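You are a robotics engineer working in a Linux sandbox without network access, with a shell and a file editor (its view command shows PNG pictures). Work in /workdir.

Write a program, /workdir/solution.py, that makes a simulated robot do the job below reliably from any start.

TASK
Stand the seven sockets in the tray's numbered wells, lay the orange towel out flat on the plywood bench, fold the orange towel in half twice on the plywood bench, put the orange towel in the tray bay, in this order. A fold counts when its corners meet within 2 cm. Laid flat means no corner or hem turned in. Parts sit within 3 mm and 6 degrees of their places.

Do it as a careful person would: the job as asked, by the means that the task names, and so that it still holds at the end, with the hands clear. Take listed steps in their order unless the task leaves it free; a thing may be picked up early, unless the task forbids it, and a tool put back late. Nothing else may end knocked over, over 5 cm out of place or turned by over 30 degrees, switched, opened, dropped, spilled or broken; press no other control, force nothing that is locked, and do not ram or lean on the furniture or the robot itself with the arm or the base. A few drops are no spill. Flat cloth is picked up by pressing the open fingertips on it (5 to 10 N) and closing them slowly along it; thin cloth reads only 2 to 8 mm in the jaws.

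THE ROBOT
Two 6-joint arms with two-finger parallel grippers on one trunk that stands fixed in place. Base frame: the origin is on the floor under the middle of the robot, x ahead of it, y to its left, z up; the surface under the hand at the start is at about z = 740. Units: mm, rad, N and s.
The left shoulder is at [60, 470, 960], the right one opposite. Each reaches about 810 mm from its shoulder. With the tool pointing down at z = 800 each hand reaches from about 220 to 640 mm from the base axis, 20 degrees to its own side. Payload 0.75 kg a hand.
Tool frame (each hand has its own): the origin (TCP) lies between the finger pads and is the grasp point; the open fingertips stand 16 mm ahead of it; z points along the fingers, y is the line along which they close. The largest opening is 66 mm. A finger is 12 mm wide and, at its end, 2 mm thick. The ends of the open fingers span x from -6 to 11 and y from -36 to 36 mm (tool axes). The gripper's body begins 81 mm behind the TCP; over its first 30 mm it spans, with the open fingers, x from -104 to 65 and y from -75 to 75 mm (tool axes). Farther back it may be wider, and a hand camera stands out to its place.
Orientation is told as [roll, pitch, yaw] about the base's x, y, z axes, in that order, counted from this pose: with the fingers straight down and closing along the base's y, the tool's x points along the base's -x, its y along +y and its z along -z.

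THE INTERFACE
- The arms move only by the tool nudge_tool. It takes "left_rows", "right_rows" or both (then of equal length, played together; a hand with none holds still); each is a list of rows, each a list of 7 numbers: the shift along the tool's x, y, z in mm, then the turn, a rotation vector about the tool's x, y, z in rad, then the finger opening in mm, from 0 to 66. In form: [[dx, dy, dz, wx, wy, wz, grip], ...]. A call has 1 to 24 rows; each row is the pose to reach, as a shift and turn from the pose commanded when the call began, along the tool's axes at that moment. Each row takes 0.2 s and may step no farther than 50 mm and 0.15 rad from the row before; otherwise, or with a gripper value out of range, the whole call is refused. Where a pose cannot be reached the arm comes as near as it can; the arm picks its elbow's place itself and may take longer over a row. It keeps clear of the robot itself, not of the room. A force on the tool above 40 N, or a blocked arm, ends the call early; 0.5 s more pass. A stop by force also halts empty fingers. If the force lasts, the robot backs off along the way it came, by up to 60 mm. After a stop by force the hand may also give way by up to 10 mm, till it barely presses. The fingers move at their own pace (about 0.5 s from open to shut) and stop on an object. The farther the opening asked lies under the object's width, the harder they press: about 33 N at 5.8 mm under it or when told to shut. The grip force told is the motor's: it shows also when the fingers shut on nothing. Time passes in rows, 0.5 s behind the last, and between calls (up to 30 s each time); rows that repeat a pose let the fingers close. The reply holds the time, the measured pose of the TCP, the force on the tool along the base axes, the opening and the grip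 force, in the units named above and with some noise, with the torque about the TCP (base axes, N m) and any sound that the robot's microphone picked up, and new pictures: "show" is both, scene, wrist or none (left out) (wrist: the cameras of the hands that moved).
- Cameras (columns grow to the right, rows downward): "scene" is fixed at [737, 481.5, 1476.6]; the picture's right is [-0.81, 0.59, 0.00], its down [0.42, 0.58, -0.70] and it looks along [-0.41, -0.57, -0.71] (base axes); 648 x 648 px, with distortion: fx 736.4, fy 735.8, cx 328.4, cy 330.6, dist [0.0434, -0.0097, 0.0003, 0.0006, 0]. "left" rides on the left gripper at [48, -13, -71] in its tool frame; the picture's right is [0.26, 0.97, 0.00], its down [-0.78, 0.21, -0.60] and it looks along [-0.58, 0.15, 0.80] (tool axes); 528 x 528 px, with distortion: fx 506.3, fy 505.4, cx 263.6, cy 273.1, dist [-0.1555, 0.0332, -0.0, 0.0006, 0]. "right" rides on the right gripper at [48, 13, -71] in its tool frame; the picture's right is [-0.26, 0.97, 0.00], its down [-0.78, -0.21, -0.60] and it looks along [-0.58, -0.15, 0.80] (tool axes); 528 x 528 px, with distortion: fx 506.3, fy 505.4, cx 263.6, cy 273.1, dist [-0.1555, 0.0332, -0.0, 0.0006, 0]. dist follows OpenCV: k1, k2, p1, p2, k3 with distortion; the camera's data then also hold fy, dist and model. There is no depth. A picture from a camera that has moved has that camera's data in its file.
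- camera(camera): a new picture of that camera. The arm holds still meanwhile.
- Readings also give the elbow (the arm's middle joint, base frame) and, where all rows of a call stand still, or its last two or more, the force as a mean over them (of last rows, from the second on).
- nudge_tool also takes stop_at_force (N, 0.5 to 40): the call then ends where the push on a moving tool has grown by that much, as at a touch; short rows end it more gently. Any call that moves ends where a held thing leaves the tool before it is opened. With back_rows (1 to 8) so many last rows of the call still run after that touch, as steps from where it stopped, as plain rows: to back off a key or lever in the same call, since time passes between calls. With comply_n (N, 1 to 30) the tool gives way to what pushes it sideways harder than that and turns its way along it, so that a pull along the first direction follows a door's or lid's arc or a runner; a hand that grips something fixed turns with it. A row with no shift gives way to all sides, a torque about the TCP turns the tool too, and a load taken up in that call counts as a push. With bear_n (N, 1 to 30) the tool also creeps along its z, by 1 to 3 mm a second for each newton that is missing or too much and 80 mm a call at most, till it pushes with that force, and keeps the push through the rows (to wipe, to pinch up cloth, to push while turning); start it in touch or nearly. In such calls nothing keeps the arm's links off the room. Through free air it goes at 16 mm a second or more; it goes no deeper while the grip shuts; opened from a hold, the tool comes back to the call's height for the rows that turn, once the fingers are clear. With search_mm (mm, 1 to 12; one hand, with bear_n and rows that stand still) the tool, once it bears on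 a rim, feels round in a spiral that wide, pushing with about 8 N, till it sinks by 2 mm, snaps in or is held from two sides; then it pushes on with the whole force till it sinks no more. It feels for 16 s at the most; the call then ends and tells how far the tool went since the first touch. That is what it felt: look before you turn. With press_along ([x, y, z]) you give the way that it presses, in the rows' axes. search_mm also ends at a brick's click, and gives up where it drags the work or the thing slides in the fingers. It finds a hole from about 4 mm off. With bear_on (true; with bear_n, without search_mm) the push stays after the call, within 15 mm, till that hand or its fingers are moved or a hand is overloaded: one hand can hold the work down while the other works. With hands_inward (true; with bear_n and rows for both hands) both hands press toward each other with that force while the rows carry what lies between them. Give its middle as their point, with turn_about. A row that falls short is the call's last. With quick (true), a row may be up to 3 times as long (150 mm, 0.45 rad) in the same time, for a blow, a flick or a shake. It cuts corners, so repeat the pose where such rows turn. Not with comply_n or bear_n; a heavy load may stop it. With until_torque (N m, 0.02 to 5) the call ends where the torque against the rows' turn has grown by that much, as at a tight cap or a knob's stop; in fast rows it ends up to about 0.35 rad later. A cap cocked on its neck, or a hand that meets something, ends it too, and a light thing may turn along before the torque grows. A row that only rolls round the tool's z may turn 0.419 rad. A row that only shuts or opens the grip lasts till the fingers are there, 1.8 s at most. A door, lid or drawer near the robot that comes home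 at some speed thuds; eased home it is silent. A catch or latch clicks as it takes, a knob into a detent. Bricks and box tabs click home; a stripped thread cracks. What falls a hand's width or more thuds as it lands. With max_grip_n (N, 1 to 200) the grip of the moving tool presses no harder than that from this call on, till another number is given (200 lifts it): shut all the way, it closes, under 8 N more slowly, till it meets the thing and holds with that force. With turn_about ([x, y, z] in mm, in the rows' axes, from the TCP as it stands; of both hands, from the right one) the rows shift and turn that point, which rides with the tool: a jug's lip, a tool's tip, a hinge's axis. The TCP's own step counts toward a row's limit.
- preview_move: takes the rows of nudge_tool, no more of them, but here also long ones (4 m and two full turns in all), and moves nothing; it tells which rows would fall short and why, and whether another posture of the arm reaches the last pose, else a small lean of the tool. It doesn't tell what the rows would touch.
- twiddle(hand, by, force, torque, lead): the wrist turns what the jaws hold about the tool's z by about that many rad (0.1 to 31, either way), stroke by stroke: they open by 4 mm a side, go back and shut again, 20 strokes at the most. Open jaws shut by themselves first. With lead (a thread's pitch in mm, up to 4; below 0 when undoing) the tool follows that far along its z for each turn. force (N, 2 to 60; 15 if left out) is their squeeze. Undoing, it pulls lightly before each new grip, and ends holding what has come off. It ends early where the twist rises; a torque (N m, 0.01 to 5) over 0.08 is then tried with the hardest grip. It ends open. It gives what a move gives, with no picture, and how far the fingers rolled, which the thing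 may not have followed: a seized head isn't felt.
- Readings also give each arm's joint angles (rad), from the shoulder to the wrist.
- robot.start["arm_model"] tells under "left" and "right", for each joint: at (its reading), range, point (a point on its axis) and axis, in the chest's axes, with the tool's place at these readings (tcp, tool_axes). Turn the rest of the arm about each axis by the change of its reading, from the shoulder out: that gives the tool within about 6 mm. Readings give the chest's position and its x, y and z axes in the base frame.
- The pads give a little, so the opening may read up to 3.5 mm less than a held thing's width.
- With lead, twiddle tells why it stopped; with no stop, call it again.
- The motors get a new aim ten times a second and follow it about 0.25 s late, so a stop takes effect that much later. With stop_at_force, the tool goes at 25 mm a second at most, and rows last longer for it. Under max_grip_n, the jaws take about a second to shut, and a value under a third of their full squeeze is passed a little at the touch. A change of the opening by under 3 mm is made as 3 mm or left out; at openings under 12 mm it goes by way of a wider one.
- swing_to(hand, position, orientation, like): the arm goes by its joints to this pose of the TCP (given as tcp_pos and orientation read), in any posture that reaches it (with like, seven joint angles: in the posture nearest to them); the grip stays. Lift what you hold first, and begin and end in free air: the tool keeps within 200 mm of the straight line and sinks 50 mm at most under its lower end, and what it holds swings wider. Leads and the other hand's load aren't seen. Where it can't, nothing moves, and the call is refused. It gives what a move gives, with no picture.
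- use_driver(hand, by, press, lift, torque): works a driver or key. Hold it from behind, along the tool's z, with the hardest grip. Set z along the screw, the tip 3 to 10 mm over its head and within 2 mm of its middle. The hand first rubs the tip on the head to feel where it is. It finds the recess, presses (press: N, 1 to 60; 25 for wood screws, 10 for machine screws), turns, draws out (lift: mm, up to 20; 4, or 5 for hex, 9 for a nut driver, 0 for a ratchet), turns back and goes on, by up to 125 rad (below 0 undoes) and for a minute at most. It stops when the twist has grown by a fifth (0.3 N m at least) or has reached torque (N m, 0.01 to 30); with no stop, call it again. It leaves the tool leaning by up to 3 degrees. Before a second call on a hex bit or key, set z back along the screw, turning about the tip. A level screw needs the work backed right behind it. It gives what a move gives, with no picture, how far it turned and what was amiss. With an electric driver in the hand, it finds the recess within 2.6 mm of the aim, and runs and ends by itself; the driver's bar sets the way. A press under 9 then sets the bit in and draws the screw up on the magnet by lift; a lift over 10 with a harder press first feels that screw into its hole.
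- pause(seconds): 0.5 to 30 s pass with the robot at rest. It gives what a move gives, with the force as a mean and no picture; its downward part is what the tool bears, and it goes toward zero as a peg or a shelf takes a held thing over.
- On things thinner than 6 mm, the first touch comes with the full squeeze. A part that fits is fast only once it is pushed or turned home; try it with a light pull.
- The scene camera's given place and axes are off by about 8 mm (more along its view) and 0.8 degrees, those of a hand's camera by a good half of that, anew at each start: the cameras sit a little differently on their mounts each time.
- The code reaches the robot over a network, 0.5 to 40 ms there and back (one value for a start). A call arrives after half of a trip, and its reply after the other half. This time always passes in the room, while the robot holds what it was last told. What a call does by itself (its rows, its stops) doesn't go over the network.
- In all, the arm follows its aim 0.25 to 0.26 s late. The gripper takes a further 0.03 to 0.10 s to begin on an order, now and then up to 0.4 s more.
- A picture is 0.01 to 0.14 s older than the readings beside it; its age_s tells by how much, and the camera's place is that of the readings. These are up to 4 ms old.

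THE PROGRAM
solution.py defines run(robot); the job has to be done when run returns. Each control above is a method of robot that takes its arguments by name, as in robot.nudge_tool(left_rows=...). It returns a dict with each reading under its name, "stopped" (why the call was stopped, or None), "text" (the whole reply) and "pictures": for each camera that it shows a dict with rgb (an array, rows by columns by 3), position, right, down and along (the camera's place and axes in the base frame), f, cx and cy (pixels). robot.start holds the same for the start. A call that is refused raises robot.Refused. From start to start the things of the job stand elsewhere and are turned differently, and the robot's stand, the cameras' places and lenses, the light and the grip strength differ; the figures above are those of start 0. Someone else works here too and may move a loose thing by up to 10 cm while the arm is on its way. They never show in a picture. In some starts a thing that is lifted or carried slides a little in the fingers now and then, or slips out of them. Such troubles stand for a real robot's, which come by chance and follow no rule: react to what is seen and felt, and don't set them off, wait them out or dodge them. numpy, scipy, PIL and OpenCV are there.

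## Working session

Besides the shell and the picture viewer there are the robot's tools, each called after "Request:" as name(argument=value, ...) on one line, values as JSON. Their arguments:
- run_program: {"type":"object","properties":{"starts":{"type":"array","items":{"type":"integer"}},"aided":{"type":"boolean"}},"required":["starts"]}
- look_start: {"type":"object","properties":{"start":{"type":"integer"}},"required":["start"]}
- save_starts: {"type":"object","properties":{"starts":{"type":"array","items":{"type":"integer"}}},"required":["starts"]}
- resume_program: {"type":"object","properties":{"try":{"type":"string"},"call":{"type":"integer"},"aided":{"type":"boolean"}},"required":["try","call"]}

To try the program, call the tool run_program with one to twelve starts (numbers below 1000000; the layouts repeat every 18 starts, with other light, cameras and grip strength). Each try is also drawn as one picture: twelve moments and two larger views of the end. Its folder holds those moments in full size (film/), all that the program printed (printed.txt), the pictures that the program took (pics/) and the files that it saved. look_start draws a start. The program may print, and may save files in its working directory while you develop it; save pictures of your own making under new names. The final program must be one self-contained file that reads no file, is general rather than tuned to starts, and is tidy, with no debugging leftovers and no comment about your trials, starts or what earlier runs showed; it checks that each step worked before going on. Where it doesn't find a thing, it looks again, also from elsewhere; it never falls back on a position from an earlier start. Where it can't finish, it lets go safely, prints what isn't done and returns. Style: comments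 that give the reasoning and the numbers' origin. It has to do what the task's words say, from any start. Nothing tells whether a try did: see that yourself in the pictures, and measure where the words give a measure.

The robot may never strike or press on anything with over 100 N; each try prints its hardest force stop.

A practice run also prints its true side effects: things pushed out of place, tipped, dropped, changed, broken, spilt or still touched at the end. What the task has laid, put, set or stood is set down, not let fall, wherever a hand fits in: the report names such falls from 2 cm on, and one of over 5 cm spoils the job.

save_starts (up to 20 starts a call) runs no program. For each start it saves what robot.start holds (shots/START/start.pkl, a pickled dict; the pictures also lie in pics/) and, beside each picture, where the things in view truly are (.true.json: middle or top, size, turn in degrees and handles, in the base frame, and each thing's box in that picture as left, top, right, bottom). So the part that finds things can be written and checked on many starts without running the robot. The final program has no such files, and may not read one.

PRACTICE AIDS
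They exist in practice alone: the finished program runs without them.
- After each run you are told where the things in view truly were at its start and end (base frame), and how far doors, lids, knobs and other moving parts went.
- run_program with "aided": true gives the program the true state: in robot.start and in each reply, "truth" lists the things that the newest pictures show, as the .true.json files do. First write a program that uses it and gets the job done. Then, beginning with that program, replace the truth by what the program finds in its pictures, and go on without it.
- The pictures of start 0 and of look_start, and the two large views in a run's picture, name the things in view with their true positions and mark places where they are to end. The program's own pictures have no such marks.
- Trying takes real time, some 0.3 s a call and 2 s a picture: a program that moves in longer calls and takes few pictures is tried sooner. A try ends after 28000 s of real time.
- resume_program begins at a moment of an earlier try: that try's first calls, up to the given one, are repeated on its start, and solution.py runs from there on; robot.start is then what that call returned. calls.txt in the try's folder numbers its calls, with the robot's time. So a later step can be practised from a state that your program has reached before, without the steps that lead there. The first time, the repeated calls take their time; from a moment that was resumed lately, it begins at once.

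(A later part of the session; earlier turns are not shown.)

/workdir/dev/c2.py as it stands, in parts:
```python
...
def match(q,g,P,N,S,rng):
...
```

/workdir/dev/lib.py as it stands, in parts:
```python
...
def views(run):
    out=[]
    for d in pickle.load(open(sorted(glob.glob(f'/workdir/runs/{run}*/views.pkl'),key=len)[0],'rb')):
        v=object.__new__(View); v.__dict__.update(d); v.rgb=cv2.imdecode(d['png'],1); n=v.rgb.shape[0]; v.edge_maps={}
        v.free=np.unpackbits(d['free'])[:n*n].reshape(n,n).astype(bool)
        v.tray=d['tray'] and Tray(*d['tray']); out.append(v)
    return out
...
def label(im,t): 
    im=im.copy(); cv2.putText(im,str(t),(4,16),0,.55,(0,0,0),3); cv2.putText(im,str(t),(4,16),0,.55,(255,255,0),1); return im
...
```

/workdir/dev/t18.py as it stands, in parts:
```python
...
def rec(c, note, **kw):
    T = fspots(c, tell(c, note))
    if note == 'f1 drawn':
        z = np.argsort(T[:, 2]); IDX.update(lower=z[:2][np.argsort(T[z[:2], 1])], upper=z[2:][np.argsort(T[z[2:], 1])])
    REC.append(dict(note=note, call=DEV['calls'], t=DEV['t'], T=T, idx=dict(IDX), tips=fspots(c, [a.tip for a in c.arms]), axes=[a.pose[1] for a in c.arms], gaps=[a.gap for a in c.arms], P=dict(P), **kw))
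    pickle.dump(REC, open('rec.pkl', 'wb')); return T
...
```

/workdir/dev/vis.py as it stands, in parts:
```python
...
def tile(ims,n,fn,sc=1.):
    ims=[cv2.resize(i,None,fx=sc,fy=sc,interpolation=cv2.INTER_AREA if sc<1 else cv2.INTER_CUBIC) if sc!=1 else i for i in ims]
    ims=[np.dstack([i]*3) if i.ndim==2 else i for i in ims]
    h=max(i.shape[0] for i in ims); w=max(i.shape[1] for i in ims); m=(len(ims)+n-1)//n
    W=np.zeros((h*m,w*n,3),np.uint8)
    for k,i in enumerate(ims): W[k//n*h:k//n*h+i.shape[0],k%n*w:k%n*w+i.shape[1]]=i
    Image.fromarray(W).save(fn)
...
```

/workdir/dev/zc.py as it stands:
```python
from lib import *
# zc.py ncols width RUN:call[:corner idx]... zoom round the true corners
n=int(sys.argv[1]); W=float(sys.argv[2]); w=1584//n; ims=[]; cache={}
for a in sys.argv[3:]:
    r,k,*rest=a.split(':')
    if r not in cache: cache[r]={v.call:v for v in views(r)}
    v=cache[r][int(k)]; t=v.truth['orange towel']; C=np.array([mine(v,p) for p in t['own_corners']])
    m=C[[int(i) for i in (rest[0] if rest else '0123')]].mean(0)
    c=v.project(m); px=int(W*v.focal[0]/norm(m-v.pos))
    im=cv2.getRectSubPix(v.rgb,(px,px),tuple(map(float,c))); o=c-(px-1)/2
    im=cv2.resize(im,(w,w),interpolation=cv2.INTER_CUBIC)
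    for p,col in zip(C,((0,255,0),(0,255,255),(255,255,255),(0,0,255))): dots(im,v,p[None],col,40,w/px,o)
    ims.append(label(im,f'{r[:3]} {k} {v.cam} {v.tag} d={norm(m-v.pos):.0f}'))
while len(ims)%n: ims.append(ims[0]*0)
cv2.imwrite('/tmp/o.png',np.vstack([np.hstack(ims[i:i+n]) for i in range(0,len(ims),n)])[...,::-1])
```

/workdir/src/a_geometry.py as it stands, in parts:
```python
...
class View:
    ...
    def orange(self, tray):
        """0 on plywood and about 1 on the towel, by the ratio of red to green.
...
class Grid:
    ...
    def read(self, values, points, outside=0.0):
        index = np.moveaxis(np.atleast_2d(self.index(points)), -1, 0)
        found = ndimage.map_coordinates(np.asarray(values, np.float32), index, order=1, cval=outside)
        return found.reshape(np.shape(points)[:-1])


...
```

```bash
cd /workdir; ls shots | head -30; python3 - <<'E'
import json,glob,numpy as np
for s in range(18):
    fs=glob.glob(f'shots/{s}/pics/*scene*.true.json')
    if not fs: continue
    d=json.load(open(fs[0])); d=d if isinstance(d,list) else d.get('things',d)
    if s==0: print(str(d)[:600])
    T={t['name']:t for t in d} if isinstance(d,list) else d
    tr=T['call-out tray']['centre']
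    print(s,tr[:2],[(round(t['centre'][0]-tr[0]+250),round(tr[1]-145-t['centre'][1])) for n,t in T.items() if 'socket' in n])
E
cat src/b_arm.py
```

```text
0
1
10
11
12
13
14
15
16
17
2
3
4
5
6
7
8
9
[{'name': 'eleven millimetre socket', 'centre': [329.0, 24.0, 758.0], 'size': [16.0, 17.0, 37.0], 'yaw': -109.0, 'tilt': 0, 'foot_top_z': [740.0, 777.0], 'box': [373, 381, 387, 408]}, {'name': 'thirteen millimetre socket', 'centre': [319.0, -224.0, 759.0], 'size': [19.0, 19.0, 38.0], 'yaw': -147.0, 'tilt': 0, 'foot_top_z': [740.0, 778.0], 'box': [274, 271, 287, 298]}, {'name': 'fifteen millimetre socket', 'centre': [295.0, 210.0, 760.0], 'size': [22.0, 22.0, 39.0], 'yaw': -49.0, 'tilt': 0, 'foot_top_z': [740.0, 779.0], 'box': [491, 465, 516, 500]}, {'name': 'seventeen millimetre socket', 'cent
0 [502.0, 123.0] [(77, -46), (67, 202), (43, -232), (74, -174), (65, -96), (58, -283), (63, 61)]
1 [502.0, 223.0] [(73, 230), (20, -242), (21, -348), (70, -211), (119, 62), (77, -134), (55, 25)]
2 [552.0, 173.0] [(23, 85), (52, -163), (6, -167), (75, -235), (36, 22), (81, -43), (93, 86)]
3 [502.0, 123.0] [(39, -115), (72, -76), (19, -325), (81, -178), (68, -254), (64, -20), (107, 46)]
4 [502.0, 223.0] [(148, 50), (79, -157), (62, -22), (81, -206), (19, -220), (83, 206), (53, 37)]
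5 [502.0, 173.0] [(145, 64), (72, -123), (26, -159), (67, -285), (81, -180), (62, -68), (54, 58)]
6 [502.0, 223.0] [(57, -47), (24, -334), (130, 43), (81, -238), (27, -120), (191, 55), (70, 18)]
7 [502.0, 23.0] [(44, -111), (93, 199), (90, -175), (37, -276), (44, -226), (58, -64), (59, 47)]
8 [502.0, 123.0] [(21, 165), (49, -161), (82, -235), (65, -293), (45, -90), (192, 41), (42, 93)]
9 [502.0, 223.0] [(68, 125), (99, 58), (67, -227), (41, -156), (77, -57), (76, -1), (84, 184)]
10 [502.0, 123.0] [(67, 53), (67, -287), (53, -206), (71, -140), (120, 257), (45, -63), (135, 44)]
11 [552.0, 123.0] [(71, -86), (19, -5), (46, -137), (85, -129), (47, -183), (80, -27), (84, 191)]
12 [502.0, 123.0] [(23, -49), (36, 141), (62, -234), (43, -294), (26, -171), (83, -181), (124, 55)]
13 [502.0, 73.0] [(48, -76), (47, -7), (52, -224), (62, -284), (32, -128), (132, 53), (52, 55)]
14 [552.0, 173.0] [(75, -74), (85, -157), (19, -243), (74, -272), (73, -206), (71, 8), (60, 121)]
15 [502.0, 73.0] [(173, 67), (108, 67), (85, -240), (76, -124), (71, -175), (73, -15), (53, 138)]
16 [502.0, 123.0] [(52, -36), (129, 43), (76, -280), (79, -221), (40, -161), (188, 65), (71, 46)]
17 [552.0, 173.0] [(4, -199), (29, -125), (67, -80), (49, -253), (85, -177), (149, 56), (78, 47)]
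# ======================================================================================
# The arms
# ======================================================================================

# Tool axes (columns) in the frame of the last link, whose x runs along the fingers.
LINK_TO_TOOL = np.array([[0.0, 0, 1], [0, 1, 0], [-1, 0, 0]])
X_AXIS, Y_AXIS = np.eye(3)[:2]
ROW_MM, ROW_RAD, ROWS = 46.0, 0.135, 24     # a little under nudge_tool's limits

# What lies between the readings and the truth, with the spread to be expected of each.
# Shoulder and elbow are nearly true; the degrees that the tool is off come from the wrist.
JOINTS, TOOL_SHIFT, BASE_SHIFT, CAMERA_TURN = slice(0, 6), slice(6, 9), slice(9, 12), slice(12, 15)
ERROR_SPREAD = np.r_[[0.01] * 3, [0.04] * 3, [5.0] * 3, 3.0, 3.0, 6.0, [0.007] * 3]


def finger_points(opening):
    """Points on the two fingers, which taper to their tips (tool axes; measured in pictures)."""
    return np.array([[(x * (5.4 + 0.19 * s), side * (opening / 2 + y * (2.5 + 0.45 * s)), TIP - s)
                      for s in range(0, 71, 5) for x in (-1, 0, 1) for y in (0, 0.5, 1)] for side in (-1, 1)])


class Arm:
    """One arm's kinematics, calibration and last command.

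    Poses are (position, axes) of the TCP. A read pose is one as the motors tell it; all
    other poses are true ones, in the frame that the calibration shares between the cameras.
    """

    def __init__(self, name, start):
        self.name = name
        self.side = 1 if name == "left" else -1
        model = start["arm_model"][name]
        shoulder, elbow, wrist = (np.array(model["point"][j]) for j in (1, 3, 5))
        self.shoulder = np.array(start["chest position"]) + shoulder @ np.array(start["chest axes"])
        self.upper, self.fore, self.hand = norm(elbow - shoulder), norm(wrist - elbow), norm(model["tcp"] - wrist)
        self.errors = np.zeros(len(ERROR_SPREAD))
        self.note(start)
        self.command = self.read
        self.grip = OPEN
        # The camera's given mount, and its place as the fingertips in its pictures tell it.
        view = View(start["pictures"][name])
        self.mount_pos = self.read[1].T @ (view.pos - self.read[0])
        self.mount_axes = view.axes @ self.read[1]
        self.camera_pos = self.mount_pos.copy()

    def note(self, reply):
        def field(key):
            return reply[f"{self.name}_{key}"]
        axes = Rotation.from_euler("xyz", field("orientation")).as_matrix() @ FINGERS_DOWN
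        self.read = (np.array(field("tcp_pos"), float), axes)
        self.gap = float(field("finger_gap"))
        self.force = np.array(field("ft_force"), float)

    def angles(self, pos, axes):
        """Swing, rise of upper arm and forearm, and the wrist's roll, bend and spin."""
        wrist = pos - self.hand * axes[:, 2] - self.shoulder
        span = min(norm(wrist), self.upper + self.fore - 0.01)
        rise = np.arctan2(wrist[2], norm(wrist[:2]))

        def corner(near, far):
            return np.arccos(np.clip((near ** 2 + span ** 2 - far ** 2) / (2 * near * span), -1, 1))
        swing, fore = bearing(wrist), rise - corner(self.fore, self.upper)
        m = (turn(swing * UP) @ turn(-fore * Y_AXIS)).T @ axes @ LINK_TO_TOOL.T
        return np.array([swing, rise + corner(self.upper, self.fore), fore, np.arctan2(m[1, 0], -m[2, 0]),
                         np.arccos(np.clip(m[0, 0], -1, 1)), np.arctan2(m[0, 1], m[0, 2])])

    def forward(self, angles):
        swing, upper, fore, roll, bend, spin = angles
        out = self.upper * np.cos(upper) + self.fore * np.cos(fore)
        wrist = out * heading(swing) + (self.upper * np.sin(upper) + self.fore * np.sin(fore)) * UP
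        axes = (turn(swing * UP) @ turn(-fore * Y_AXIS) @ turn(roll * X_AXIS) @ turn(bend * Y_AXIS)
                @ turn(spin * X_AXIS) @ LINK_TO_TOOL)
        return self.shoulder + wrist + self.hand * axes[:, 2], axes

    def true_pose(self, read, errors=None):
        errors = self.errors if errors is None else errors
        pos, axes = self.forward(self.angles(*read) + errors[JOINTS])
        return pos + axes @ errors[TOOL_SHIFT] + errors[BASE_SHIFT], axes

    def read_pose(self, pos, axes):
        pos = pos - axes @ self.errors[TOOL_SHIFT] - self.errors[BASE_SHIFT]
        return self.forward(self.angles(pos, axes) - self.errors[JOINTS])

    @property
    def pose(self):
        """Where the tool is."""
        return self.true_pose(self.read)

    @property
    def goal(self):
        """Where the tool is told to be; the soft joints stop some millimetres off it."""
        return self.true_pose(self.command)

    @property
    def tip(self):
        pos, axes = self.pose
        return pos + TIP * axes[:, 2]

    def calibrated(self, view, errors=None):
        """A picture of this hand's camera, with the camera at its true place."""
        errors = self.errors if errors is None else errors
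        axes = view.axes.T @ self.mount_axes
        pos, axes = self.true_pose((view.pos - axes @ self.mount_pos, axes), errors)
        return view.placed(pos + axes @ self.camera_pos, self.mount_axes @ turn(errors[CAMERA_TURN]) @ axes.T)

    def hide_fingers(self, view, opening):
        on_hand = view.placed(self.camera_pos, self.mount_axes)
        for finger in finger_points(opening):
            on_hand.hide(finger, 6)
        view.free = on_hand.free
        return view

    def outward(self, point):
        """Bearing of a point as seen from the shoulder."""
        return bearing(at(point, 0) - self.shoulder)

    def reaches(self, pos, axes, slack=20.0):
        """True if the pose leaves the elbow some slack and the wrist clear of its limits.

        The upper arm stays 0.154 rad over the level at least. The wrist bends by 2.2 rad and
        spins by 3.05 rad at most; nearly straight, its two rolls would swing wildly.
        """
        span = norm(pos - axes @ (self.errors[TOOL_SHIFT] + self.hand * UP) - self.errors[BASE_SHIFT] - self.shoulder)
        if not 200 < span < self.upper + self.fore - slack:
            return False
        _, upper, _, roll, bend, spin = self.angles(pos, axes)
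        return upper > 0.16 + 0.0015 * slack and abs(roll) < 1.3 and 0.25 < bend < 2.05 and abs(spin) < 2.85

    def holding_pose(self, tip, yaw, towards=None, least=0.0, most=1.4, slack=20.0):
        """The most upright pose that brings the fingertips to a point, or None."""
        for lean in np.arange(least, most + 1e-6, 0.02):
            axes = tool_axes(yaw, lean, towards)
            if self.reaches(tip - TIP * axes[:, 2], axes, slack):
                return tip - TIP * axes[:, 2], axes
        return None

    def glide(self, start, end, step=ROW_MM, count=None):
        """Poses along a straight line; the spin keeps within the wrist's range on the way."""
        (lean_a, yaw_a), (lean_b, yaw_b) = lean_and_yaw(start[1]), lean_and_yaw(end[1])
        out_a, out_b = self.outward(start[0]), self.outward(end[0])
        yaw_a, yaw_b = out_a + wrap(yaw_a - out_a), out_b + wrap(yaw_b - out_b)
        sweep = np.hypot(norm(lean_b - lean_a), 1.15 * (yaw_b - yaw_a))
        count = count or max(1, int(np.ceil(max(norm(end[0] - start[0]) / step, sweep / (0.9 * ROW_RAD)))))
        return [(start[0] + k * (end[0] - start[0]),
                 turn(lean_a + k * (lean_b - lean_a)) @ turn((yaw_a + k * (yaw_b - yaw_a)) * UP) @ FINGERS_DOWN)
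                for k in np.arange(1, count + 1) / count]


class Hands:
    """Moves the two arms to true poses and takes calibrated pictures."""

    def __init__(self, robot):
        self.robot = robot
        self.left, self.right = Arm("left", robot.start), Arm("right", robot.start)
        self.arms = (self.left, self.right)
        self.scene_place = None     # the scene camera's true place and axes, once known

    def other(self, arm):
        return self.right if arm is self.left else self.left

    def note(self, reply):
        for arm in self.arms:
            arm.note(reply)
        return reply

    def play(self, paths, grips=None, **options):
        """Run the arms through lists of poses, together. Returns why it stopped, or None.

        grips gives an arm's new opening, as one number or as one for each pose.
        """
        count = max(len(path) for path in paths.values())
        plans = {}
        for arm, path in paths.items():
            grip = np.broadcast_to((grips or {}).get(arm, arm.grip), len(path))
            plan = [(arm.read_pose(*pose), float(np.clip(g, 0, OPEN))) for pose, g in zip(path, grip)]
            plans[arm] = plan + plan[-1:] * (count - len(plan))
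        plans = self.within_limits(plans, 3 if options.get("quick") else 1)
        for first in range(0, len(next(iter(plans.values()))), ROWS):
            rows = {}
            for arm, plan in plans.items():
                pos, axes = arm.command
                rows[arm.name + "_rows"] = [
                    [*map(float, axes.T @ (p - pos)), *map(float, turn_vector(axes.T @ a)), grip]
                    for (p, a), grip in plan[first:first + ROWS]]
                arm.command, arm.grip = plan[first:first + ROWS][-1]
            reply = self.note(self.robot.nudge_tool(**rows, **options))
            dbg_move(self, plans, reply, options)  #DBG
            stopped = reply["stopped"] or ("out of reach" in reply["text"] and "out of reach")
            if stopped or "bear_n" in options:
                for arm in plans:       # the robot has shifted the command to where the tool is
                    arm.command = arm.read
            if stopped:
                return stopped
        return None

    @staticmethod
    def within_limits(plans, pace):
        """Cut rows that are too long into equal parts, alike for both arms."""
        last = {arm: arm.command for arm in plans}
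        out = {arm: [] for arm in plans}
        for rows in zip(*plans.values()):
            steps = {arm: (pose[0] - last[arm][0], turn_vector(pose[1] @ last[arm][1].T))
                     for arm, (pose, _) in zip(plans, rows)}
            parts = 1 + int(max(max(norm(shift) / 49.5, norm(spin) / 0.148) for shift, spin in steps.values()) / pace)
            for arm, (pose, grip) in zip(plans, rows):
                shift, spin = steps[arm]
                out[arm] += [((last[arm][0] + k * shift, turn(k * spin) @ last[arm][1]), grip)
                             for k in np.arange(1, parts + 1) / parts]
                last[arm] = pose
        return out

    def move(self, arm, *poses, grip=None, step=ROW_MM, **options):
        """Move one arm in straight lines through the poses, and let it come to rest."""
        path = [arm.goal]
        for pose in poses:
            path += arm.glide(path[-1], pose, step)
        return self.play({arm: path[1:] + path[-1:]}, None if grip is None else {arm: grip}, **options)

    def creep(self, arm, pose, way, stops, **options):
        """Come to a pose along a direction, halting at these distances before it.

        Friction leaves the joints behind their command by much the same amount as long as they
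        keep their direction, so each step adds the lag that the last one left.
        """
        for distance in stops:
            (pos, axes), (goal_pos, goal_axes) = arm.pose, arm.goal
            self.move(arm, (pose[0] - distance * way + goal_pos - pos, goal_axes @ axes.T @ pose[1]), step=20, **options)
        return arm.pose[0] - pose[0]

    def shift(self, arm, offset, **options):
        pos, axes = arm.goal
        return self.move(arm, (pos + offset, axes), **options)

    def set_grip(self, arm, grip, rows=1, **options):
        return self.play({arm: [arm.goal] * rows}, {arm: grip}, **options)

    def wait(self, seconds):
        self.note(self.robot.pause(seconds=seconds))

    def picture(self, camera):
        return View(self.robot.camera(camera=camera)["pictures"][camera])

    def look(self, arm):
        return arm.hide_fingers(arm.calibrated(self.picture(arm.name)), arm.gap)

    def look_scene(self):
        view = self.picture("scene")
        return view.placed(*self.scene_place) if self.scene_place else view
```

```bash
cd /workdir; cat src/d_cell.py; cat dev/harness.py; cat dev/mk.sh; cat dev/m3.py
```

```text
# The robot's own stand reaches over the bench's near edge up to here (seen in pictures).
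STAND_FRONT, STAND_TOP = 185.0, 835.0


class Cell(Hands):
    """The calibrated robot at its bench."""

    def __init__(self, robot):
        super().__init__(robot)
        self.tray = None

    def park(self, *arms):
        """Swing hands up and out to their own side, clear of the work and the cameras."""
        paths = {}
        for arm in arms:
            pos, axes = arm.goal
            rest = (at(arm.shoulder + [270, -70 * arm.side, 0], BENCH + 290), tool_axes(-0.3 * arm.side, 0.25))
            if norm(pos - rest[0]) > 30:
                high = (at(pos, max(pos[2], BENCH + 150)), axes)
                paths[arm] = (arm.glide(arm.goal, high) if pos[2] < BENCH + 145 else []) + arm.glide(high, rest)
        if paths:
            self.play(paths, {arm: OPEN for arm in paths})

    def viewpoint(self, arm, target, distance, axes):
        """The pose with these axes from which the camera sees the target clear of the fingers."""
        sight = unit(axes @ arm.mount_axes.T @ [0, -0.12, 1])
        pos = target - distance * sight - axes @ arm.camera_pos
        # 110 mm over the bench clears all that stands on it, a heap of cloth included.
        clear = pos[2] > BENCH + 110 + TIP and pos[0] > 210
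        return (pos, axes) if clear and arm.reaches(pos, axes) else None

    def overhead(self, arm, target, distance, sight=-UP):
        """The reachable pose that sees the target most nearly along a line of sight, or None."""
        out, best = arm.outward(target), (np.inf, None)
        now = wrap(lean_and_yaw(arm.goal[1])[1] - out)
        for spin in np.arange(-2.7, 2.71, 0.3):
            leans = [(0, 0)] + [(a, b) for a in (0.2, 0.4, 0.55, 0.7) for b in np.arange(12) * np.pi / 6]
            for lean, towards in leans:
                axes = tool_axes(out + spin, lean, out + towards)
                steep = unit(axes @ arm.mount_axes.T @ [0, -0.12, 1]) @ sight
                cost = np.arccos(min(steep, 1.0)) + 0.06 * abs(spin - now)
                if cost < best[0]:
                    pose = self.viewpoint(arm, target, distance, axes)
                    best = (cost, pose) if pose else best
        return best[1]

    def travel(self, arm, pose, **options):
        """Go to a pose by a way that passes over all that stands on the bench."""
        (pos, axes), high = arm.goal, BENCH + 115
        corners = [(at(pos, high), axes)] * bool(pos[2] < high) + [(at(pose[0], high), pose[1])] * bool(pose[0][2] < high)
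        return self.move(arm, *corners, pose, pose, **options)

    def look_down(self, target, distance, sight=-UP):
        """Bring the nearer hand's camera over a point. Returns that arm, or None."""
        for arm in sorted(self.arms, key=lambda arm: norm(arm.shoulder - target)):
            pose = self.overhead(arm, target, distance, sight)
            if pose:
                self.park(self.other(arm))
                self.travel(arm, pose, grip=OPEN)
                return arm
        return None

    def clearance(self, pose, opening, sockets, cloth=()):
        """How far the hand in this pose keeps from bench, tray, robot's stand, sockets and cloth."""
        body = [(x, y, z) for x in (-104, -20, 65) for y in (-75, -38, 0, 38, 75) for z in (-81, -111)] + [(75, 0, -55)]
        points = pose[0] + np.vstack([*finger_points(opening), body]) @ pose[1].T
        local = self.tray.local(points)
        # Heights are held better than places, so they count threefold.
        wall = (local[:, 0] > 110) | ((np.abs(local[:, 1]) > TRAY_HALF[1] - TRAY_WALL - 4) & (local[:, 0] > TRAY_ROW_END - 4))
        top = np.where(wall, TRAY_WALL_TOP, np.where(local[:, 0] < TRAY_ROW_END + 4, TRAY_ROW_TOP - 3, TRAY_FLOOR))
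        gaps = [np.maximum(self.tray.distance(points), 3 * (local[:, 2] - top)), 3 * local[:, 2],
                np.maximum(points[:, 0] - STAND_FRONT, points[:, 2] - STAND_TOP)]
        gaps += [socket.distance(points) for socket in sockets]
        gaps += [(np.abs((socket.body() - pose[0]) @ pose[1] - [-20, 0, -140]) - [85, 75, 59]).max(1) for socket in sockets]
        if len(cloth):      # cloth gives way, so it only has to stay out from between the fingers and under the body
            cloth = (np.array(cloth) - pose[0]) @ pose[1]
            gaps.append(4 + 0.4 * np.maximum(np.maximum(np.abs(cloth[:, 0]) - 8, np.abs(cloth[:, 1]) - opening / 2), 0))
            gaps.append(4 + 0.4 * np.maximum((np.abs(cloth - [-20, 0, -110]) - [100, 85, 45]).max(1), 0))
        return min(gap.min() for gap in gaps)

    def find_tray(self):
        """The tray (None if it does not show) and the scene picture that it was sought in."""
        view = self.picture("scene")
        score, tray, _ = match_row(view, np.array([420.0, 100, 0]), 350, np.radians(np.arange(-30, 31, 2.0)))[0]
        dbg("tray", score, tray.pos, tray.yaw)  #DBG
        return tray if score > 0.15 else None, view

    def tour(self, arm, tray, opening):
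        """Pictures of the tray from postures in which each wrist joint shows its offset."""
        views = []
        for spin, lean, towards in ((0, 0, 0), (0.7, 0.45, -2.0), (1.4, 0.3, 0), (2.4, 0.55, 0), (0.3, 0.3, 0.5),
                                    (-0.7, 0.45, 2.0), (-1.4, 0.35, -0.5), (-2.3, 0.55, 0.2), (0, 0.3, np.pi)):
            poses = (self.viewpoint(arm, target, distance, tool_axes(out + spin * arm.side, lean, out + towards * arm.side))
                     for along in (0, 50, 100) for distance in (270, 330, 400)
                     for target in [tray.place(-70, along * arm.side, 20)] for out in [arm.outward(target)])
            pose = next((pose for pose in poses if pose), None)
            if pose:
                self.travel(arm, pose, grip=opening)
                views.append(self.picture(arm.name))
        self.park(arm)
        return views

    def measure_arms(self):
        """Look at the tray from several postures of each arm and solve for the arms' errors.

        True if the pictures agree; they do not, for one, if the tray was moved in between.
        """
        tray, scene = self.find_tray()
        pictures = []
        for arm in self.arms if tray else ():
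            arm.errors = 0 * arm.errors
            for opening in (OPEN, 40.0):    # wide open, a finger may lie outside the picture
                views = self.tour(arm, tray, opening)
                if len(views) > 1 and fit_fingertips(arm, views, opening):
                    pictures += [(arm, arm.hide_fingers(view, opening)) for view in views]
                    break
        fits = [snap_to_tray(arm.calibrated(view), tray) for arm, view in pictures]
        for _ in range(3):
            sightings = [(arm, view, *fit[:2]) for (arm, view), fit in zip(pictures, fits) if fit[2] > 80]
            if {sighting[0] for sighting in sightings} != set(self.arms):
                return False
            tray, misses = solve_calibration(self.arms, tray, sightings)
            fits = [fit_to_tray(arm.calibrated(view), tray, (6, 4, 3, 2), [0.01] * 3 + [3.0] * 3) for arm, view in pictures]
        self.tray = tray
        dbg("calibrated", self.tray.pos, self.tray.yaw, misses, [s[0].name[0] for s in sightings], len(pictures))  #DBG
        for arm in self.arms: dbg(arm.name, np.degrees(arm.errors[:6]), arm.errors[6:12], np.degrees(arm.errors[12:]))  #DBG
        _, seen, _ = match_row(scene, self.tray.well(17), 60, self.tray.yaw + np.radians(np.arange(-3, 3.1, 0.5)))[0]  #DBG
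        scene = scene.moved(np.r_[0, 0, self.tray.yaw - seen.yaw, self.tray.well(17) - seen.well(17)], seen.well(17))  #DBG
        scene, _, agree = fit_to_tray(scene, self.tray, (5, 3, 2), [0.01] * 3 + [8.0] * 3)  #DBG
        self.scene_place = (scene.pos, scene.axes)  #DBG
        return (misses < 6).sum() > 0.8 * len(pictures)

    def calibrate(self):
        for attempt in range(3):
            self.park(*self.arms)
            for arm in self.arms if attempt else ():    # in case it was the arms that hid the tray
                self.shift(arm, [-40 * attempt, 50 * attempt * arm.side, 0])
            if self.measure_arms():
                return
        raise Stuck("the cameras do not show the tray well enough to go by")
# ---- development only ----
import pickle, time, os, traceback, sys
np.set_printoptions(precision=1, suppress=True, linewidth=220)
LOG = open('log.txt', 'w'); PICS = []; DEV = {'calls': 0, 'tag': '', 'truth': {}, 't': 0, 'n': {}}
def dbg(*a):
    print(f"[{DEV['calls']} {DEV['t']:.0f}s]", *[f'{x:.2f}' if isinstance(x, float) else x for x in a], file=LOG, flush=True)
def dbg_move(hands, plans, reply, options):
    for arm in plans:
        p, R = arm.pose; g, G = arm.goal
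        dbg('   mv', arm.name[0], 'tip', arm.tip, 'goal-p', g - p, 'rot', np.degrees(turn_vector(G @ R.T)), 'F', arm.force, 'gap', arm.gap,
            reply['stopped'] or '', [l for l in reply['text'].split('\n') if not l.startswith(('left_', 'right_', 'chest', 't:')) and 'joints allow' not in l] or '')
def dbg_img(name, img):
    DEV['k'] = DEV.get('k', 0) + 1
    cv2.imwrite(f"dbg_{DEV['calls']:03d}_{name}.jpg", img[..., ::-1] if img.ndim == 3 else img)
class Spy:
    def __init__(s, robot): s.r = robot; s.start = robot.start; s.Refused = robot.Refused; s.note(robot.start)
    def note(s, res):
        DEV['t'] = res.get('t', DEV['t'])
        for t in res.get('truth', None) or []: DEV['truth'][t['name']] = t
    def __getattr__(s, name):
        def call(**kw):
            res = getattr(s.r, name)(**kw); DEV['calls'] += 1; s.note(res); return res
        return call
def spy_pictures():
    def wrap_(fn, kind):
        def inner(self, *a):
            v = fn(self, *a); DEV['tag'] = sys._getframe(1).f_code.co_name
            cam = a[0].name if a else 'scene'
            PICS.append(dict(call=DEV['calls'], cam=cam, tag=DEV['tag'], png=cv2.imencode('.png', v.rgb, [cv2.IMWRITE_PNG_COMPRESSION, 1])[1], pos=v.pos, axes=v.axes, focal=v.focal, centre=v.centre, dist=v.dist,
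                             free=np.packbits(v.free), truth=dict(DEV['truth']), poses={m.name: (*m.pose, m.gap) for m in self.arms}, tray=self.tray and (*self.tray.pos[:2], self.tray.yaw)))
            return v
        return inner
    Hands.look = wrap_(Hands.look, 'hand'); Hands.look_scene = wrap_(Hands.look_scene, 'scene')
spy_pictures()
def freeze(o):
    if isinstance(o, (Arm, Tray)): return {'__cls__': type(o).__name__, **o.__dict__}
    return o
def thaw(o):
    if isinstance(o, dict) and '__cls__' in o:
        x = object.__new__(globals()[o['__cls__']]); x.__dict__.update({k: v for k, v in o.items() if k != '__cls__'}); return x
    return o
def checkpoint(cell, name):
    st = {k: freeze(v) for k, v in cell.__dict__.items() if k not in ('robot', 'arms') and isinstance(freeze(v), (dict, tuple, list, set, float, int, np.ndarray, type(None))) and k not in ('loose',)}
    try: pickle.dump((DEV['calls'], st, DEV['truth']), open(f'ck_{name}.pkl', 'wb'))
    except Exception as e: dbg('checkpoint failed', e)
    dbg('CHECKPOINT', name, DEV['calls'])
def restore(robot, cls, base=None, call=0):
    import glob
    best, dist = None, 10
    for f in sorted(glob.glob('/workdir/runs/*/ck_*.pkl'), key=os.path.getmtime):
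        n, st, tr = pickle.load(open(f, 'rb'))
        if 'left_tcp_pos' not in robot.start: continue
        d = max(np.abs(st[h]['read'][0] - robot.start[h + '_tcp_pos']).max() for h in ('left', 'right'))
        if d <= dist + 0.01: best, dist = (f, n, st, tr), d
    dbg('match', dist, robot.start.get('t'), robot.start.get('left_tcp_pos'), robot.start.get('right_tcp_pos'))
    if base: best = (base, call, *pickle.load(open(glob.glob(f'/workdir/runs/{base}*/ck_*.pkl')[0], 'rb'))[1:])
    f, n, st, tr = best
    cell = object.__new__(cls); cell.__dict__.update({k: thaw(v) for k, v in st.items()}); cell.robot = robot; cell.arms = (cell.left, cell.right)
    if base:
        for arm in cell.arms: arm.note(robot.start); arm.command = arm.read; arm.grip = 0.0 if arm.gap < 20 else arm.gap
    cell.let_go_at = []
    DEV['calls'] = n; DEV['truth'] = {**tr, **DEV['truth']}; dbg('restored', f)
    return cell
def true_of(cell, name):
    t = DEV['truth'][name]; return t
def shift_of(cell): return at(cell.tray.pos - DEV['truth']['call-out tray']['centre'], 0)
WORDS = dict(zip(SIZES, 'eleven thirteen fifteen seventeen nineteen twenty-two twenty-four'.split()))
def run(robot):
    t0 = time.time()
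    try: experiment(Spy(robot))
    except Exception: print(traceback.format_exc()[-1200:]); dbg(traceback.format_exc())
    finally:
        pickle.dump(PICS, open('views.pkl', 'wb')); dbg('real time', time.time() - t0)
def mine(cell, p):
    """truth frame -> my frame"""
    T = DEV['truth']['call-out tray']['centre']; return cell.tray.place(p[0] - T[0], p[1] - T[1], p[2] - BENCH)
def sock(size): return DEV['truth'][WORDS[size] + ' millimetre socket']
#!/bin/bash
cd /workdir; cat src/[a-y]_*.py dev/harness.py dev/tw.py dev/$1.py > solution.py; python3 dev/names.py solution.py; date
from mock import *
for ck in ('046_start97','046_start87','046_start83','043_start55'):
  c=make(X,ck); print(ck,c.tray.pos); c.hems=np.array([45.,45]); rng=np.random.default_rng(1); D=dict(draws=0,real=0,tries=0,stows=0,practice=1)
  for state,args,st in (('heap',(50,30,290,434),{}),('strip',(45,30,165,434,[(45,30),(45,464),(97,460),(100,27)]),D),('strip',(45,30,155,434,[(45,30),(45,464),(72,460),(72,27)]),{**D,'draws':1}),('strip',(45,30,145,434,[(45,30),(45,464),(47,460),(60,27)]),{**D,'draws':1,'real':1}),('strip',(45,30,145,434,[(45,30),(45,464),(47,451),(47,23)]),{**D,'draws':1,'real':1}),('packet',(45,30,145,217),D),('bay',(190,-250,145,217),D)):
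    DEV['t']=0; t=DEV['t']; sh=rect(c,*args); c.scan=lambda near: sh; St=dict(state=state,**st); n=len(REC)
    S.IDX.update(lower=np.array([0,1]),upper=np.array([3,2]))
    cycle(c,rng,St); print(state,St['state'],round(DEV['t']-t),[r['note'] for r in REC[n:]])
  c.hang_over_edge(c.take_hem(rect(c,50,30,290,434),NARROW),52); t=DEV['t']; c.give_up_hold(); print('give up',DEV['t']-t)
  c.hang_over_edge(c.take_hem(rect(c,50,30,290,434),NARROW),52); t=DEV['t']; c.right.gap=0; c.give_up_hold(); print('give up',DEV['t']-t)
```

```bash
cd /workdir; python3 - <<'E'
import pickle,glob,re,numpy as np
for f in sorted(glob.glob('runs/047*/rec.pkl')):
    d=f[:-8]; L=open(d+'/log.txt').read().split('\n'); R=pickle.load(open(f,'rb'))
    tr=[l for l in L if 'calibrated' in l][0]; m=re.findall(r'\[([^\]]*)\]',tr)[1]; tp=np.array(m.split(),float)
    for i,r in enumerate(R):
        if r['note']=='f1 drawn':
            c=r['call']; out=[]
            for l in L:
                m=re.match(r'\[(\d+) \d+s\]\s+mv (\w) tip \[([^\]]*)\] goal-p \[([^\]]*)\].*gap (\S+)',l)
                if m and c-5<=int(m[1])<=c-4:
                    t=np.array(m[3].split(),float); out.append((m[2],[round(t[0]-tp[0]+250),round(tp[1]-145-t[1]),round(t[2]-740)],m[4],m[5]))
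            print(d[-8:],out[-2:],r['T'][r['idx']['lower']].round().tolist())
        if r['note']=='hem laid': print('     first',r['P']['first'],r['call'])
E
python3 dev/zc.py 2>&1 | head -3; sed -n 1,60p src/c_tray.py | head -70
```

```text
start101 [('l', [240, 54, 120], ' 6.1  1.9 14.3', '2.20'), ('r', [245, 444, 129], ' 3.2 -6.1  5.9', '2.80')] [[12.0, 39.0, 3.0], [40.0, 475.0, 5.0]]
     first 0 349
     first 1 381
     first 0 416
start101 [('l', [244, 50, 120], ' 1.3 -1.8 14.2', '1.40'), ('r', [245, 446, 129], ' 3.5 -4.1  6.3', '2.50')] [[7.0, 42.0, 3.0], [29.0, 477.0, 4.0]]
     first 0 637
     first 1 676
start104 [('l', [237, 49, 122], ' 4.8 -1.  12.9', '4.00'), ('r', [234, 441, 126], ' 3.8 -6.6  9.5', '2.30')] [[9.0, 39.0, 5.0], [17.0, 476.0, 9.0]]
     first 1 376
     first 1 414
     first 0 449
     first 0 476
     first 1 504
start104 [('l', [238, 46, 121], ' 3.  -3.4 14.1', '2.60'), ('r', [234, 443, 128], ' 3.5 -5.2  7.2', '2.60')] [[17.0, 37.0, 4.0], [32.0, 469.0, 7.0]]
     first 1 666
     first 1 706
     first 1 732
start105 [('l', [234, 50, 117], ' 7.8 -1.5 17.7', '2.40'), ('r', [236, 441, 132], ' 2.8 -8.1  3.4', '2.40')] [[13.0, 38.0, 5.0], [44.0, 472.0, 3.0]]
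     first 1 505
     first 1 539
_start91 [('l', [237, 51, 123], ' 4.1  0.9 11.9', '2.90'), ('r', [228, 445, 130], ' 6.  -3.6  4.7', '2.90')] [[24.0, 29.0, 5.0], [19.0, 463.0, 6.0]]
     first 0 368
     first 0 406
     first 0 444
     first 0 487
     first 0 519
_start93 [('l', [236, 51, 120], ' 7.5 -0.3 14.6', '2.40'), ('r', [239, 443, 132], ' 2.1 -6.8  3.5', '2.80')] [[24.0, 32.0, 4.0], [31.0, 469.0, 9.0]]
     first 1 369
     first 1 406
     first 1 438
     first 1 467
Traceback (most recent call last):
  File "/workdir/dev/zc.py", line 3, in <module>
    n=int(sys.argv[1]); W=float(sys.argv[2]); w=1584//n; ims=[]; cache={}
# ======================================================================================
# The tray, and calibration on it
# ======================================================================================

# The tray, measured in pictures. Its frame lies on the bench under its middle, with x from
# the row of wells to the bay and y towards the smallest well.
SIZES = (11, 13, 15, 17, 19, 22, 24)
TRAY_HALF = np.array([135.0, 145.0])
TRAY_WALL_TOP, TRAY_ROW_TOP, TRAY_FLOOR, TRAY_WALL = 40.0, 22.2, 8.0, 8.0
TRAY_ROW_END, WELL_X, LABEL_X = -77.0, -99.0, -126.0
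BAY_X, BAY_HALF = 25.0, np.array([101.5, 137.0])
WELL_Y = dict(zip(SIZES, (120.7, 89.55, 55.5, 18.5, -21.5, -64.65, -111.25)))
WELL_RADIUS = dict(zip(SIZES, (8.8, 10.1, 11.6, 13.1, 14.6, 16.3, 18.0)))


class Tray:
    """Where the tray stands."""

    def __init__(self, x, y, yaw):
        self.pos, self.yaw, self.axes = np.array([x, y, BENCH]), yaw, turn(yaw * UP)

    def place(self, *local):
        return self.pos + self.axes @ np.array(local, float)

    def local(self, points):
        return (np.asarray(points) - self.pos) @ self.axes

    def well(self, size):
        return self.place(WELL_X, WELL_Y[size], TRAY_ROW_TOP)

    def distance(self, points):
        """How far points lie outside the tray, seen from above (below 0: inside)."""
        over = np.abs((np.asarray(points)[..., :2] - self.pos[:2]) @ self.axes[:2, :2]) - TRAY_HALF
        return np.linalg.norm(np.maximum(over, 0), axis=-1) + np.minimum(over.max(-1), 0)

    def ground(self, point):
        """The height at which a thing rests: on the bench, in the bay or a well, or on the row."""
        if self.distance(point) > 0:
            return BENCH
        sunk = self.local(point)[0] > TRAY_ROW_END or any(norm((self.well(size) - point)[:2]) < 5 for size in SIZES)
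        return BENCH + (TRAY_FLOOR if sunk else TRAY_ROW_TOP)

    def corners(self):
        return np.array([self.place(x * TRAY_HALF[0], y * TRAY_HALF[1], z * (TRAY_WALL_TOP if x > 0 else TRAY_ROW_TOP))
                         for x in (-1, 1) for y in (-1, 1) for z in (0, 1)]
                        + [self.place(TRAY_ROW_END, y * TRAY_HALF[1], TRAY_WALL_TOP) for y in (-1, 1)])

    def rims(self, sizes, count=24):
        outline = Outline()
        for size in sizes:
            outline.circle(self.well(size), WELL_RADIUS[size], count)
        return outline

    def silhouette(self, eye):
        """The tray's edges against the bench: a side's foot if the side shows, else its top."""
        (x, y), eye, outline = TRAY_HALF, self.local(eye), Outline()
        sides = [((-x, -y), (-x, y), (1, 0), TRAY_ROW_TOP, 30), ((x, -y), (x, y), (-1, 0), TRAY_WALL_TOP, 30)]
        for s in (-1, 1):
            sides += [((-x, s * y), (TRAY_ROW_END - 10, s * y), (0, -s), TRAY_ROW_TOP, 6),
                      ((TRAY_ROW_END, s * y), (x, s * y), (0, -s), TRAY_WALL_TOP, 22)]
```

```bash
cd /workdir/dev; python3 sc.py -n 6 047_start115; grep -E "TOWEL|SCAN" ../runs/047_start115/log.txt | awk -F'[][ ]' '$2>=419 && $2<=500' | cut -c1-220
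```

```text
[419 769s] SCAN area 0.80 open 0.81 top 760.00 [[331.0, -594.0, 750.0], [552.0, -582.0, 743.0], [483.0, -152.0, 743.0], [289.0, -175.0, 746.0]] [221.4 435.5 195.4 421.1]
[429 788s] TOWEL dragged [[63, 458, 7], [299, 457, 3], [234, 26, 3], [48, 28, 8]] open 0.82 top 760.00 tips [[76, -521, 269], [69, 52, 70]] [66.0, 30.0]
[441 815s] SCAN area 0.81 open 0.82 top 760.00 [[316.0, -581.0, 747.0], [552.0, -580.0, 743.0], [487.0, -149.0, 743.0], [301.0, -151.0, 748.0]] [236.  435.9 186.1 430.3]
[472 883s] SCAN area 1.03 open 1.00 top 753.00 [[557.0, -570.0, 746.0], [260.0, -578.0, 743.0], [252.0, -144.0, 745.0], [546.0, -139.0, 749.0]] [297.1 434.1 294.1 431.2]
[483 908s] TOWEL dragged [[302, 460, 5], [4, 439, 3], [49, 13, 5], [343, 47, 9]] open 0.99 top 753.00 tips [[74, -524, 273], [301, 173, 57]] [65.8, 29.8]
[493 931s] SCAN area 0.99 open 0.99 top 753.00 [[555.0, -583.0, 745.0], [257.0, -562.0, 743.0], [302.0, -136.0, 745.0], [596.0, -171.0, 749.0]] [298.7 428.4 296.  415. ]
```

View /tmp/o.png

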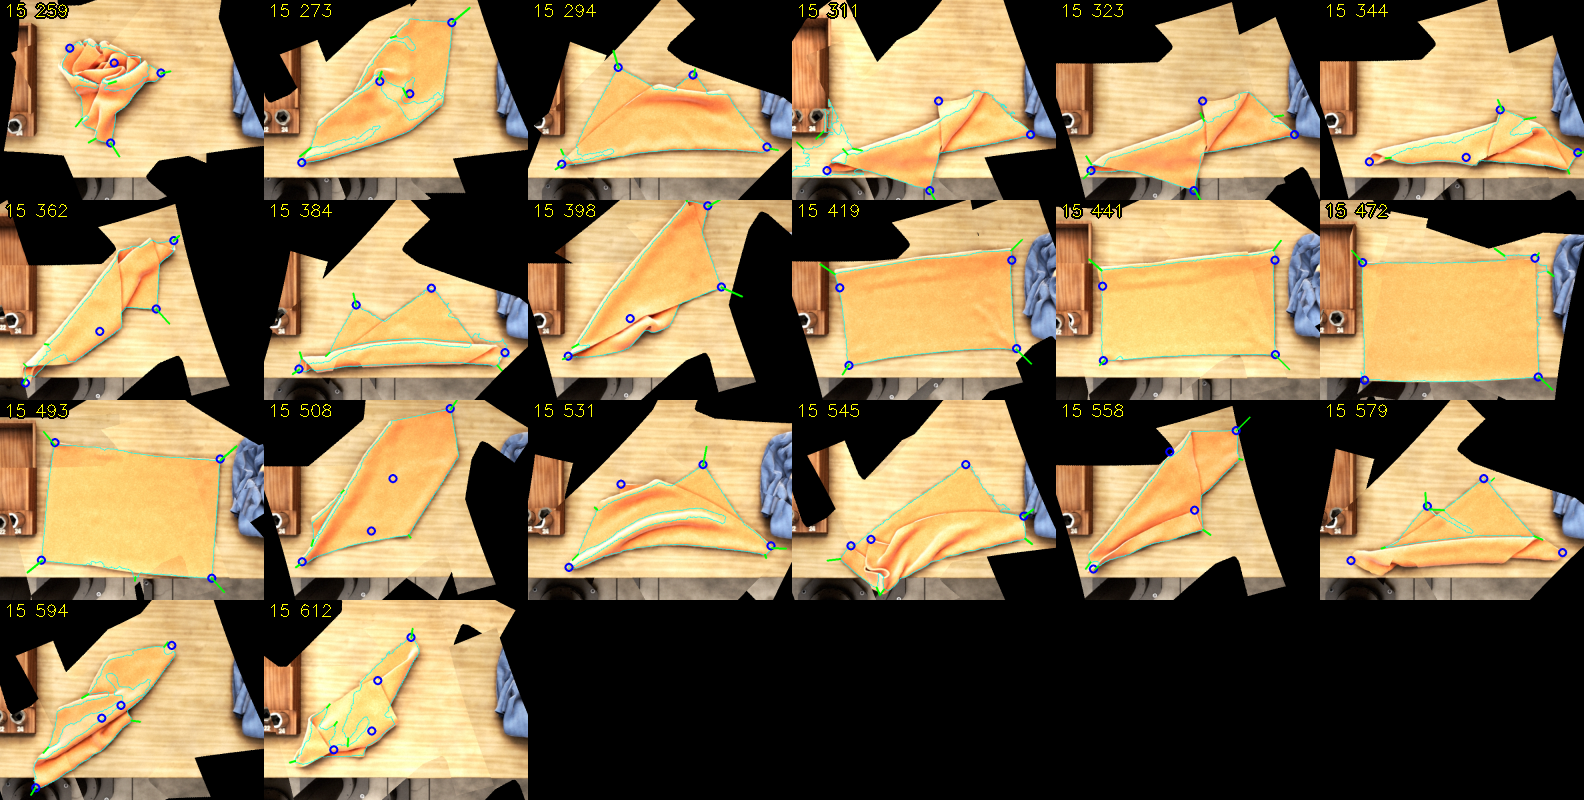

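```bash
cd /workdir; grep -n "def orange" -A32 src/a_geometry.py; cat dev/sc.py; cat dev/lib.py
```

```text
162:    def orange(self, tray):
163-        """0 on plywood and about 1 on the towel, by the ratio of red to green.
164-
165-        Where red is overexposed that ratio fails, but the towel still has less blue than wood.
166-        """
167-        r, g, b = cv2.split(cv2.GaussianBlur(self.rgb.astype(np.float32), (0, 0), 0.8) + 6)
168-        # The terms with 285 undo the cameras' roll-off in bright places.
169-        red, yellow = np.log(r / g * (285 - g) / (285 - r)), np.log(g / b * ((285 - b) / (285 - g)) ** 0.23)
170-        beside = self.placed(self.pos, self.axes)
171-        beside.hide(np.linspace(tray.corners()[:, None], tray.corners(), 12), 3)
172-        plywood = beside.free & (red > 0.25) & (red < 0.8) & (r > 60) & (r < 245)
173-        wood_red, wood_yellow = (np.median(red[plywood]), np.median(yellow[plywood])) if plywood.sum() > 2000 else (0.5, 0.42)
174-        orange = np.minimum((red - wood_red) / 1.1, (r - g - 28) / 50 + np.maximum(235 - r, 0) / 40)
175-        orange = np.maximum(orange, np.clip((r - 240) / 20, 0, 1) * (yellow - wood_yellow - 0.06) / 0.2)
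176-        return np.where(beside.free, orange, (orange - 0.38) / 0.62).astype(np.float32)    # the tray's wood reads 0.2 to 0.5
177-
178-    def edges(self, blur):
179-        """Each pixel's edge as a complex number: strength (0 to 1) and its normal's angle doubled."""
180-        if blur not in self.edge_maps:
181-            r, g, b = cv2.split(cv2.GaussianBlur(np.log(self.rgb + np.float32(20)), (0, 0), blur))
182-            slopes = [cv2.Sobel(c, -1, 1, 0) + 1j * cv2.Sobel(c, -1, 0, 1) for c in ((r + g + b) / 3, r - b)]
183-            doubled = (slopes[0] ** 2 + 2 * slopes[1] ** 2) * (blur / 8) ** 2
184-            strength = np.sqrt(np.abs(doubled)) + 1e-6
185-            self.edge_maps[blur] = doubled / (strength * (strength + 0.03))
186-        return self.edge_maps[blur]
187-
188-    def agreement(self, points, ahead, blur):
189-        """How well rows of model edges (from points to ahead) lie on the picture's: -1 to 1."""
190-        pixels, edges = self.project(points), self.edges(blur)
191-        normal = (self.project(ahead) - pixels) @ [1j, -1]
192-        u, v = np.moveaxis(pixels.astype(np.float32), -1, 0)
193-        found = cv2.remap(np.dstack([edges.real, edges.imag]).astype(np.float32), u, v, cv2.INTER_LINEAR) @ [1, 1j]
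194-        return ((found * normal.conj() ** 2).real / (np.abs(normal) ** 2 + 1e-9) * self.sees(pixels)).mean(-1)
# sheet of scans: sc.py [-n NCOL] RUN...  (mosaic + outline + tips + true corners)
from lib import *
args=sys.argv[1:]; ncol=6
if args[0]=='-n': ncol=int(args[1]); args=args[2:]
ims=[]
for run in args:
    lo,hi=0,9999
    if ':' in run: run,r=run.split(':'); lo,hi=(int(x) for x in r.split('-'))
    vs=views(run); sc=pickle.load(open(sorted(glob.glob(f'/workdir/runs/{run}*/scans.pkl'),key=len)[0],'rb')); prev=0
    for s in sc:
        mine_=[v for v in vs if v.tag=='scan' and prev<v.call<=s['call']]; prev=s['call']
        if not lo<=s['call']<=hi: continue
        g=Grid(s['low'],s['low']+np.array(s['shape'])-1.001,1.0); g.shape=s['shape']; im=np.zeros(s['shape']+(3,),np.uint8)
        for v in mine_[::-1]:
            a,seen=v.resample(g.points(744)); im[seen]=a[seen]
        m=np.unpackbits(s['mask'])[:np.prod(s['shape'])].reshape(s['shape']).astype(bool); sh=Shape(g,m)
        def px(p): i=g.index(p); return int(i[1]),int(i[0])
        for p in sh.ring[::3]: cv2.circle(im,px(p),1,(0,255,255),-1)
        if s['truth'] is not None:
            for p in s['truth']: cv2.circle(im,px(p),9,(0,0,255),3)
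        for t in sh.tips()[:5]: cv2.line(im,px(t.point),px(t.point-(8+50*t.score)*t.inward),(0,255,0),4)
        y0=130 if g.index(sh.middle)[1]<680 else 370
        k=1584/ncol/660
        ims.append(label(cv2.resize(show(im[40:540,y0:y0+660]),None,fx=k,fy=k,interpolation=cv2.INTER_AREA),f"{run[-2:]} {s['call']}"))
    while len(ims)%ncol and len(args)>1 and hi==9999: ims.append(ims[0]*0)
tile(ims,ncol,'/tmp/o.png')
import glob, sys, pickle, json, time
import numpy as np
np.set_printoptions(precision=2, suppress=True, linewidth=200)
def dbg(*a): 
    if VERB[0]: print(*a)
VERB=[True]
def dbg_move(*a): pass
def dbg_pic(*a,**k): pass
def dbg_img(*a,**k): pass
dbg_scan=dbg_snap=dbg_img
for f in sorted(glob.glob('/workdir/src/[a-y]_*.py')): exec(compile(open(f).read(), f, 'exec'))
from vis import tile, start, truth, loadpic
def views(run):
    out=[]
    for d in pickle.load(open(sorted(glob.glob(f'/workdir/runs/{run}*/views.pkl'),key=len)[0],'rb')):
        v=object.__new__(View); v.__dict__.update(d); v.rgb=cv2.imdecode(d['png'],1); n=v.rgb.shape[0]; v.edge_maps={}
        v.free=np.unpackbits(d['free'])[:n*n].reshape(n,n).astype(bool)
        v.tray=d['tray'] and Tray(*d['tray']); out.append(v)
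    return out
def show(m): return np.ascontiguousarray(m[::-1,::-1])
def label(im,t): 
    im=im.copy(); cv2.putText(im,str(t),(4,16),0,.55,(0,0,0),3); cv2.putText(im,str(t),(4,16),0,.55,(255,255,0),1); return im
WORDS = dict(zip(SIZES, 'eleven thirteen fifteen seventeen nineteen twenty-two twenty-four'.split()))

def mine(v,p):
    T=v.truth['call-out tray']['centre']; return v.tray.place(p[0]-T[0],p[1]-T[1],p[2]-BENCH)
def sock(v,z): return v.truth[WORDS[z]+' millimetre socket']
def dots(im,v,P,col=(0,255,0),r=12,k=1,off=(0,0)):
    for p in v.project(P):
        if abs(p).max()<2000: cv2.circle(im,(int(((p[0]-off[0]+.5)*k-.5)*16),int(((p[1]-off[1]+.5)*k-.5)*16)),r,col,-1,cv2.LINE_AA,4)
def crop_socket(v,s,text='',n=300):
    P=s.outline(v.pos)[0]+s.top; px=v.project(P); c=(px.max(0)+px.min(0))/2; w=int(max(np.ptp(px,axis=0).max()*1.25,40)); o=(c-w/2).astype(int)
    im=cv2.getRectSubPix(v.rgb,(w,w),(o[0]+(w-1)/2,o[1]+(w-1)/2)); im=cv2.resize((255*(im/255.)**.7).astype(np.uint8),(n,n),interpolation=cv2.INTER_CUBIC)
    dots(im,v,P,k=n/w,off=o,r=16); return label(im,text)
def thaw(o):
    if isinstance(o, dict) and '__cls__' in o:
        x = object.__new__(globals()[o['__cls__']]); x.__dict__.update({k: v for k, v in o.items() if k != '__cls__'}); return x
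    return o
def cell(path='/workdir/runs/011_start7/ck_sockets.pkl', cls=None):
    n,st,tr=pickle.load(open(path,'rb'))
    c=object.__new__(cls or TowelWork); c.__dict__.update({k:thaw(v) for k,v in st.items()}); c.arms=(c.left,c.right); return c
```

```bash
cd /workdir/dev; cat > b1.py <<'E'
from lib import *
vs=[v for v in views('047_start115') if v.tag=='scan']
print([(v.call,v.cam) for v in vs])
ims=[]
for c in (273,311,531,612):
    v=[v for v in vs if v.call<=c][-1:][0]; 
    v2=[u for u in vs if c-9<u.call<=c][0]
    for u in (v2,):
        o=u.orange(u.tray); ims+= [label(u.rgb,f'{u.call} {u.cam}'), np.dstack([np.uint8(np.clip(o,0,1)*255),np.uint8((o>0.3)*160),np.uint8(u.rgb[...,1]>246)*255])]
tile([cv2.resize(i,(396,396),interpolation=cv2.INTER_AREA) for i in ims],4,'/tmp/o.png')
E
python3 b1.py
```

```text
[(257, 'right'), (259, 'right'), (271, 'right'), (273, 'right'), (292, 'right'), (294, 'right'), (304, 'right'), (306, 'right'), (308, 'right'), (311, 'left'), (321, 'right'), (323, 'right'), (342, 'right'), (344, 'right'), (356, 'right'), (358, 'right'), (362, 'left'), (382, 'right'), (384, 'right'), (396, 'right'), (398, 'right'), (417, 'right'), (419, 'right'), (431, 'right'), (433, 'right'), (437, 'right'), (439, 'right'), (441, 'right'), (465, 'right'), (467, 'right'), (469, 'right'), (472, 'left'), (485, 'right'), (487, 'right'), (491, 'right'), (493, 'right'), (506, 'right'), (508, 'right'), (527, 'right'), (529, 'right'), (531, 'right'), (543, 'right'), (545, 'right'), (558, 'right'), (577, 'right'), (579, 'right'), (592, 'right'), (594, 'right'), (606, 'right'), (608, 'right'), (610, 'right'), (612, 'right')]
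```

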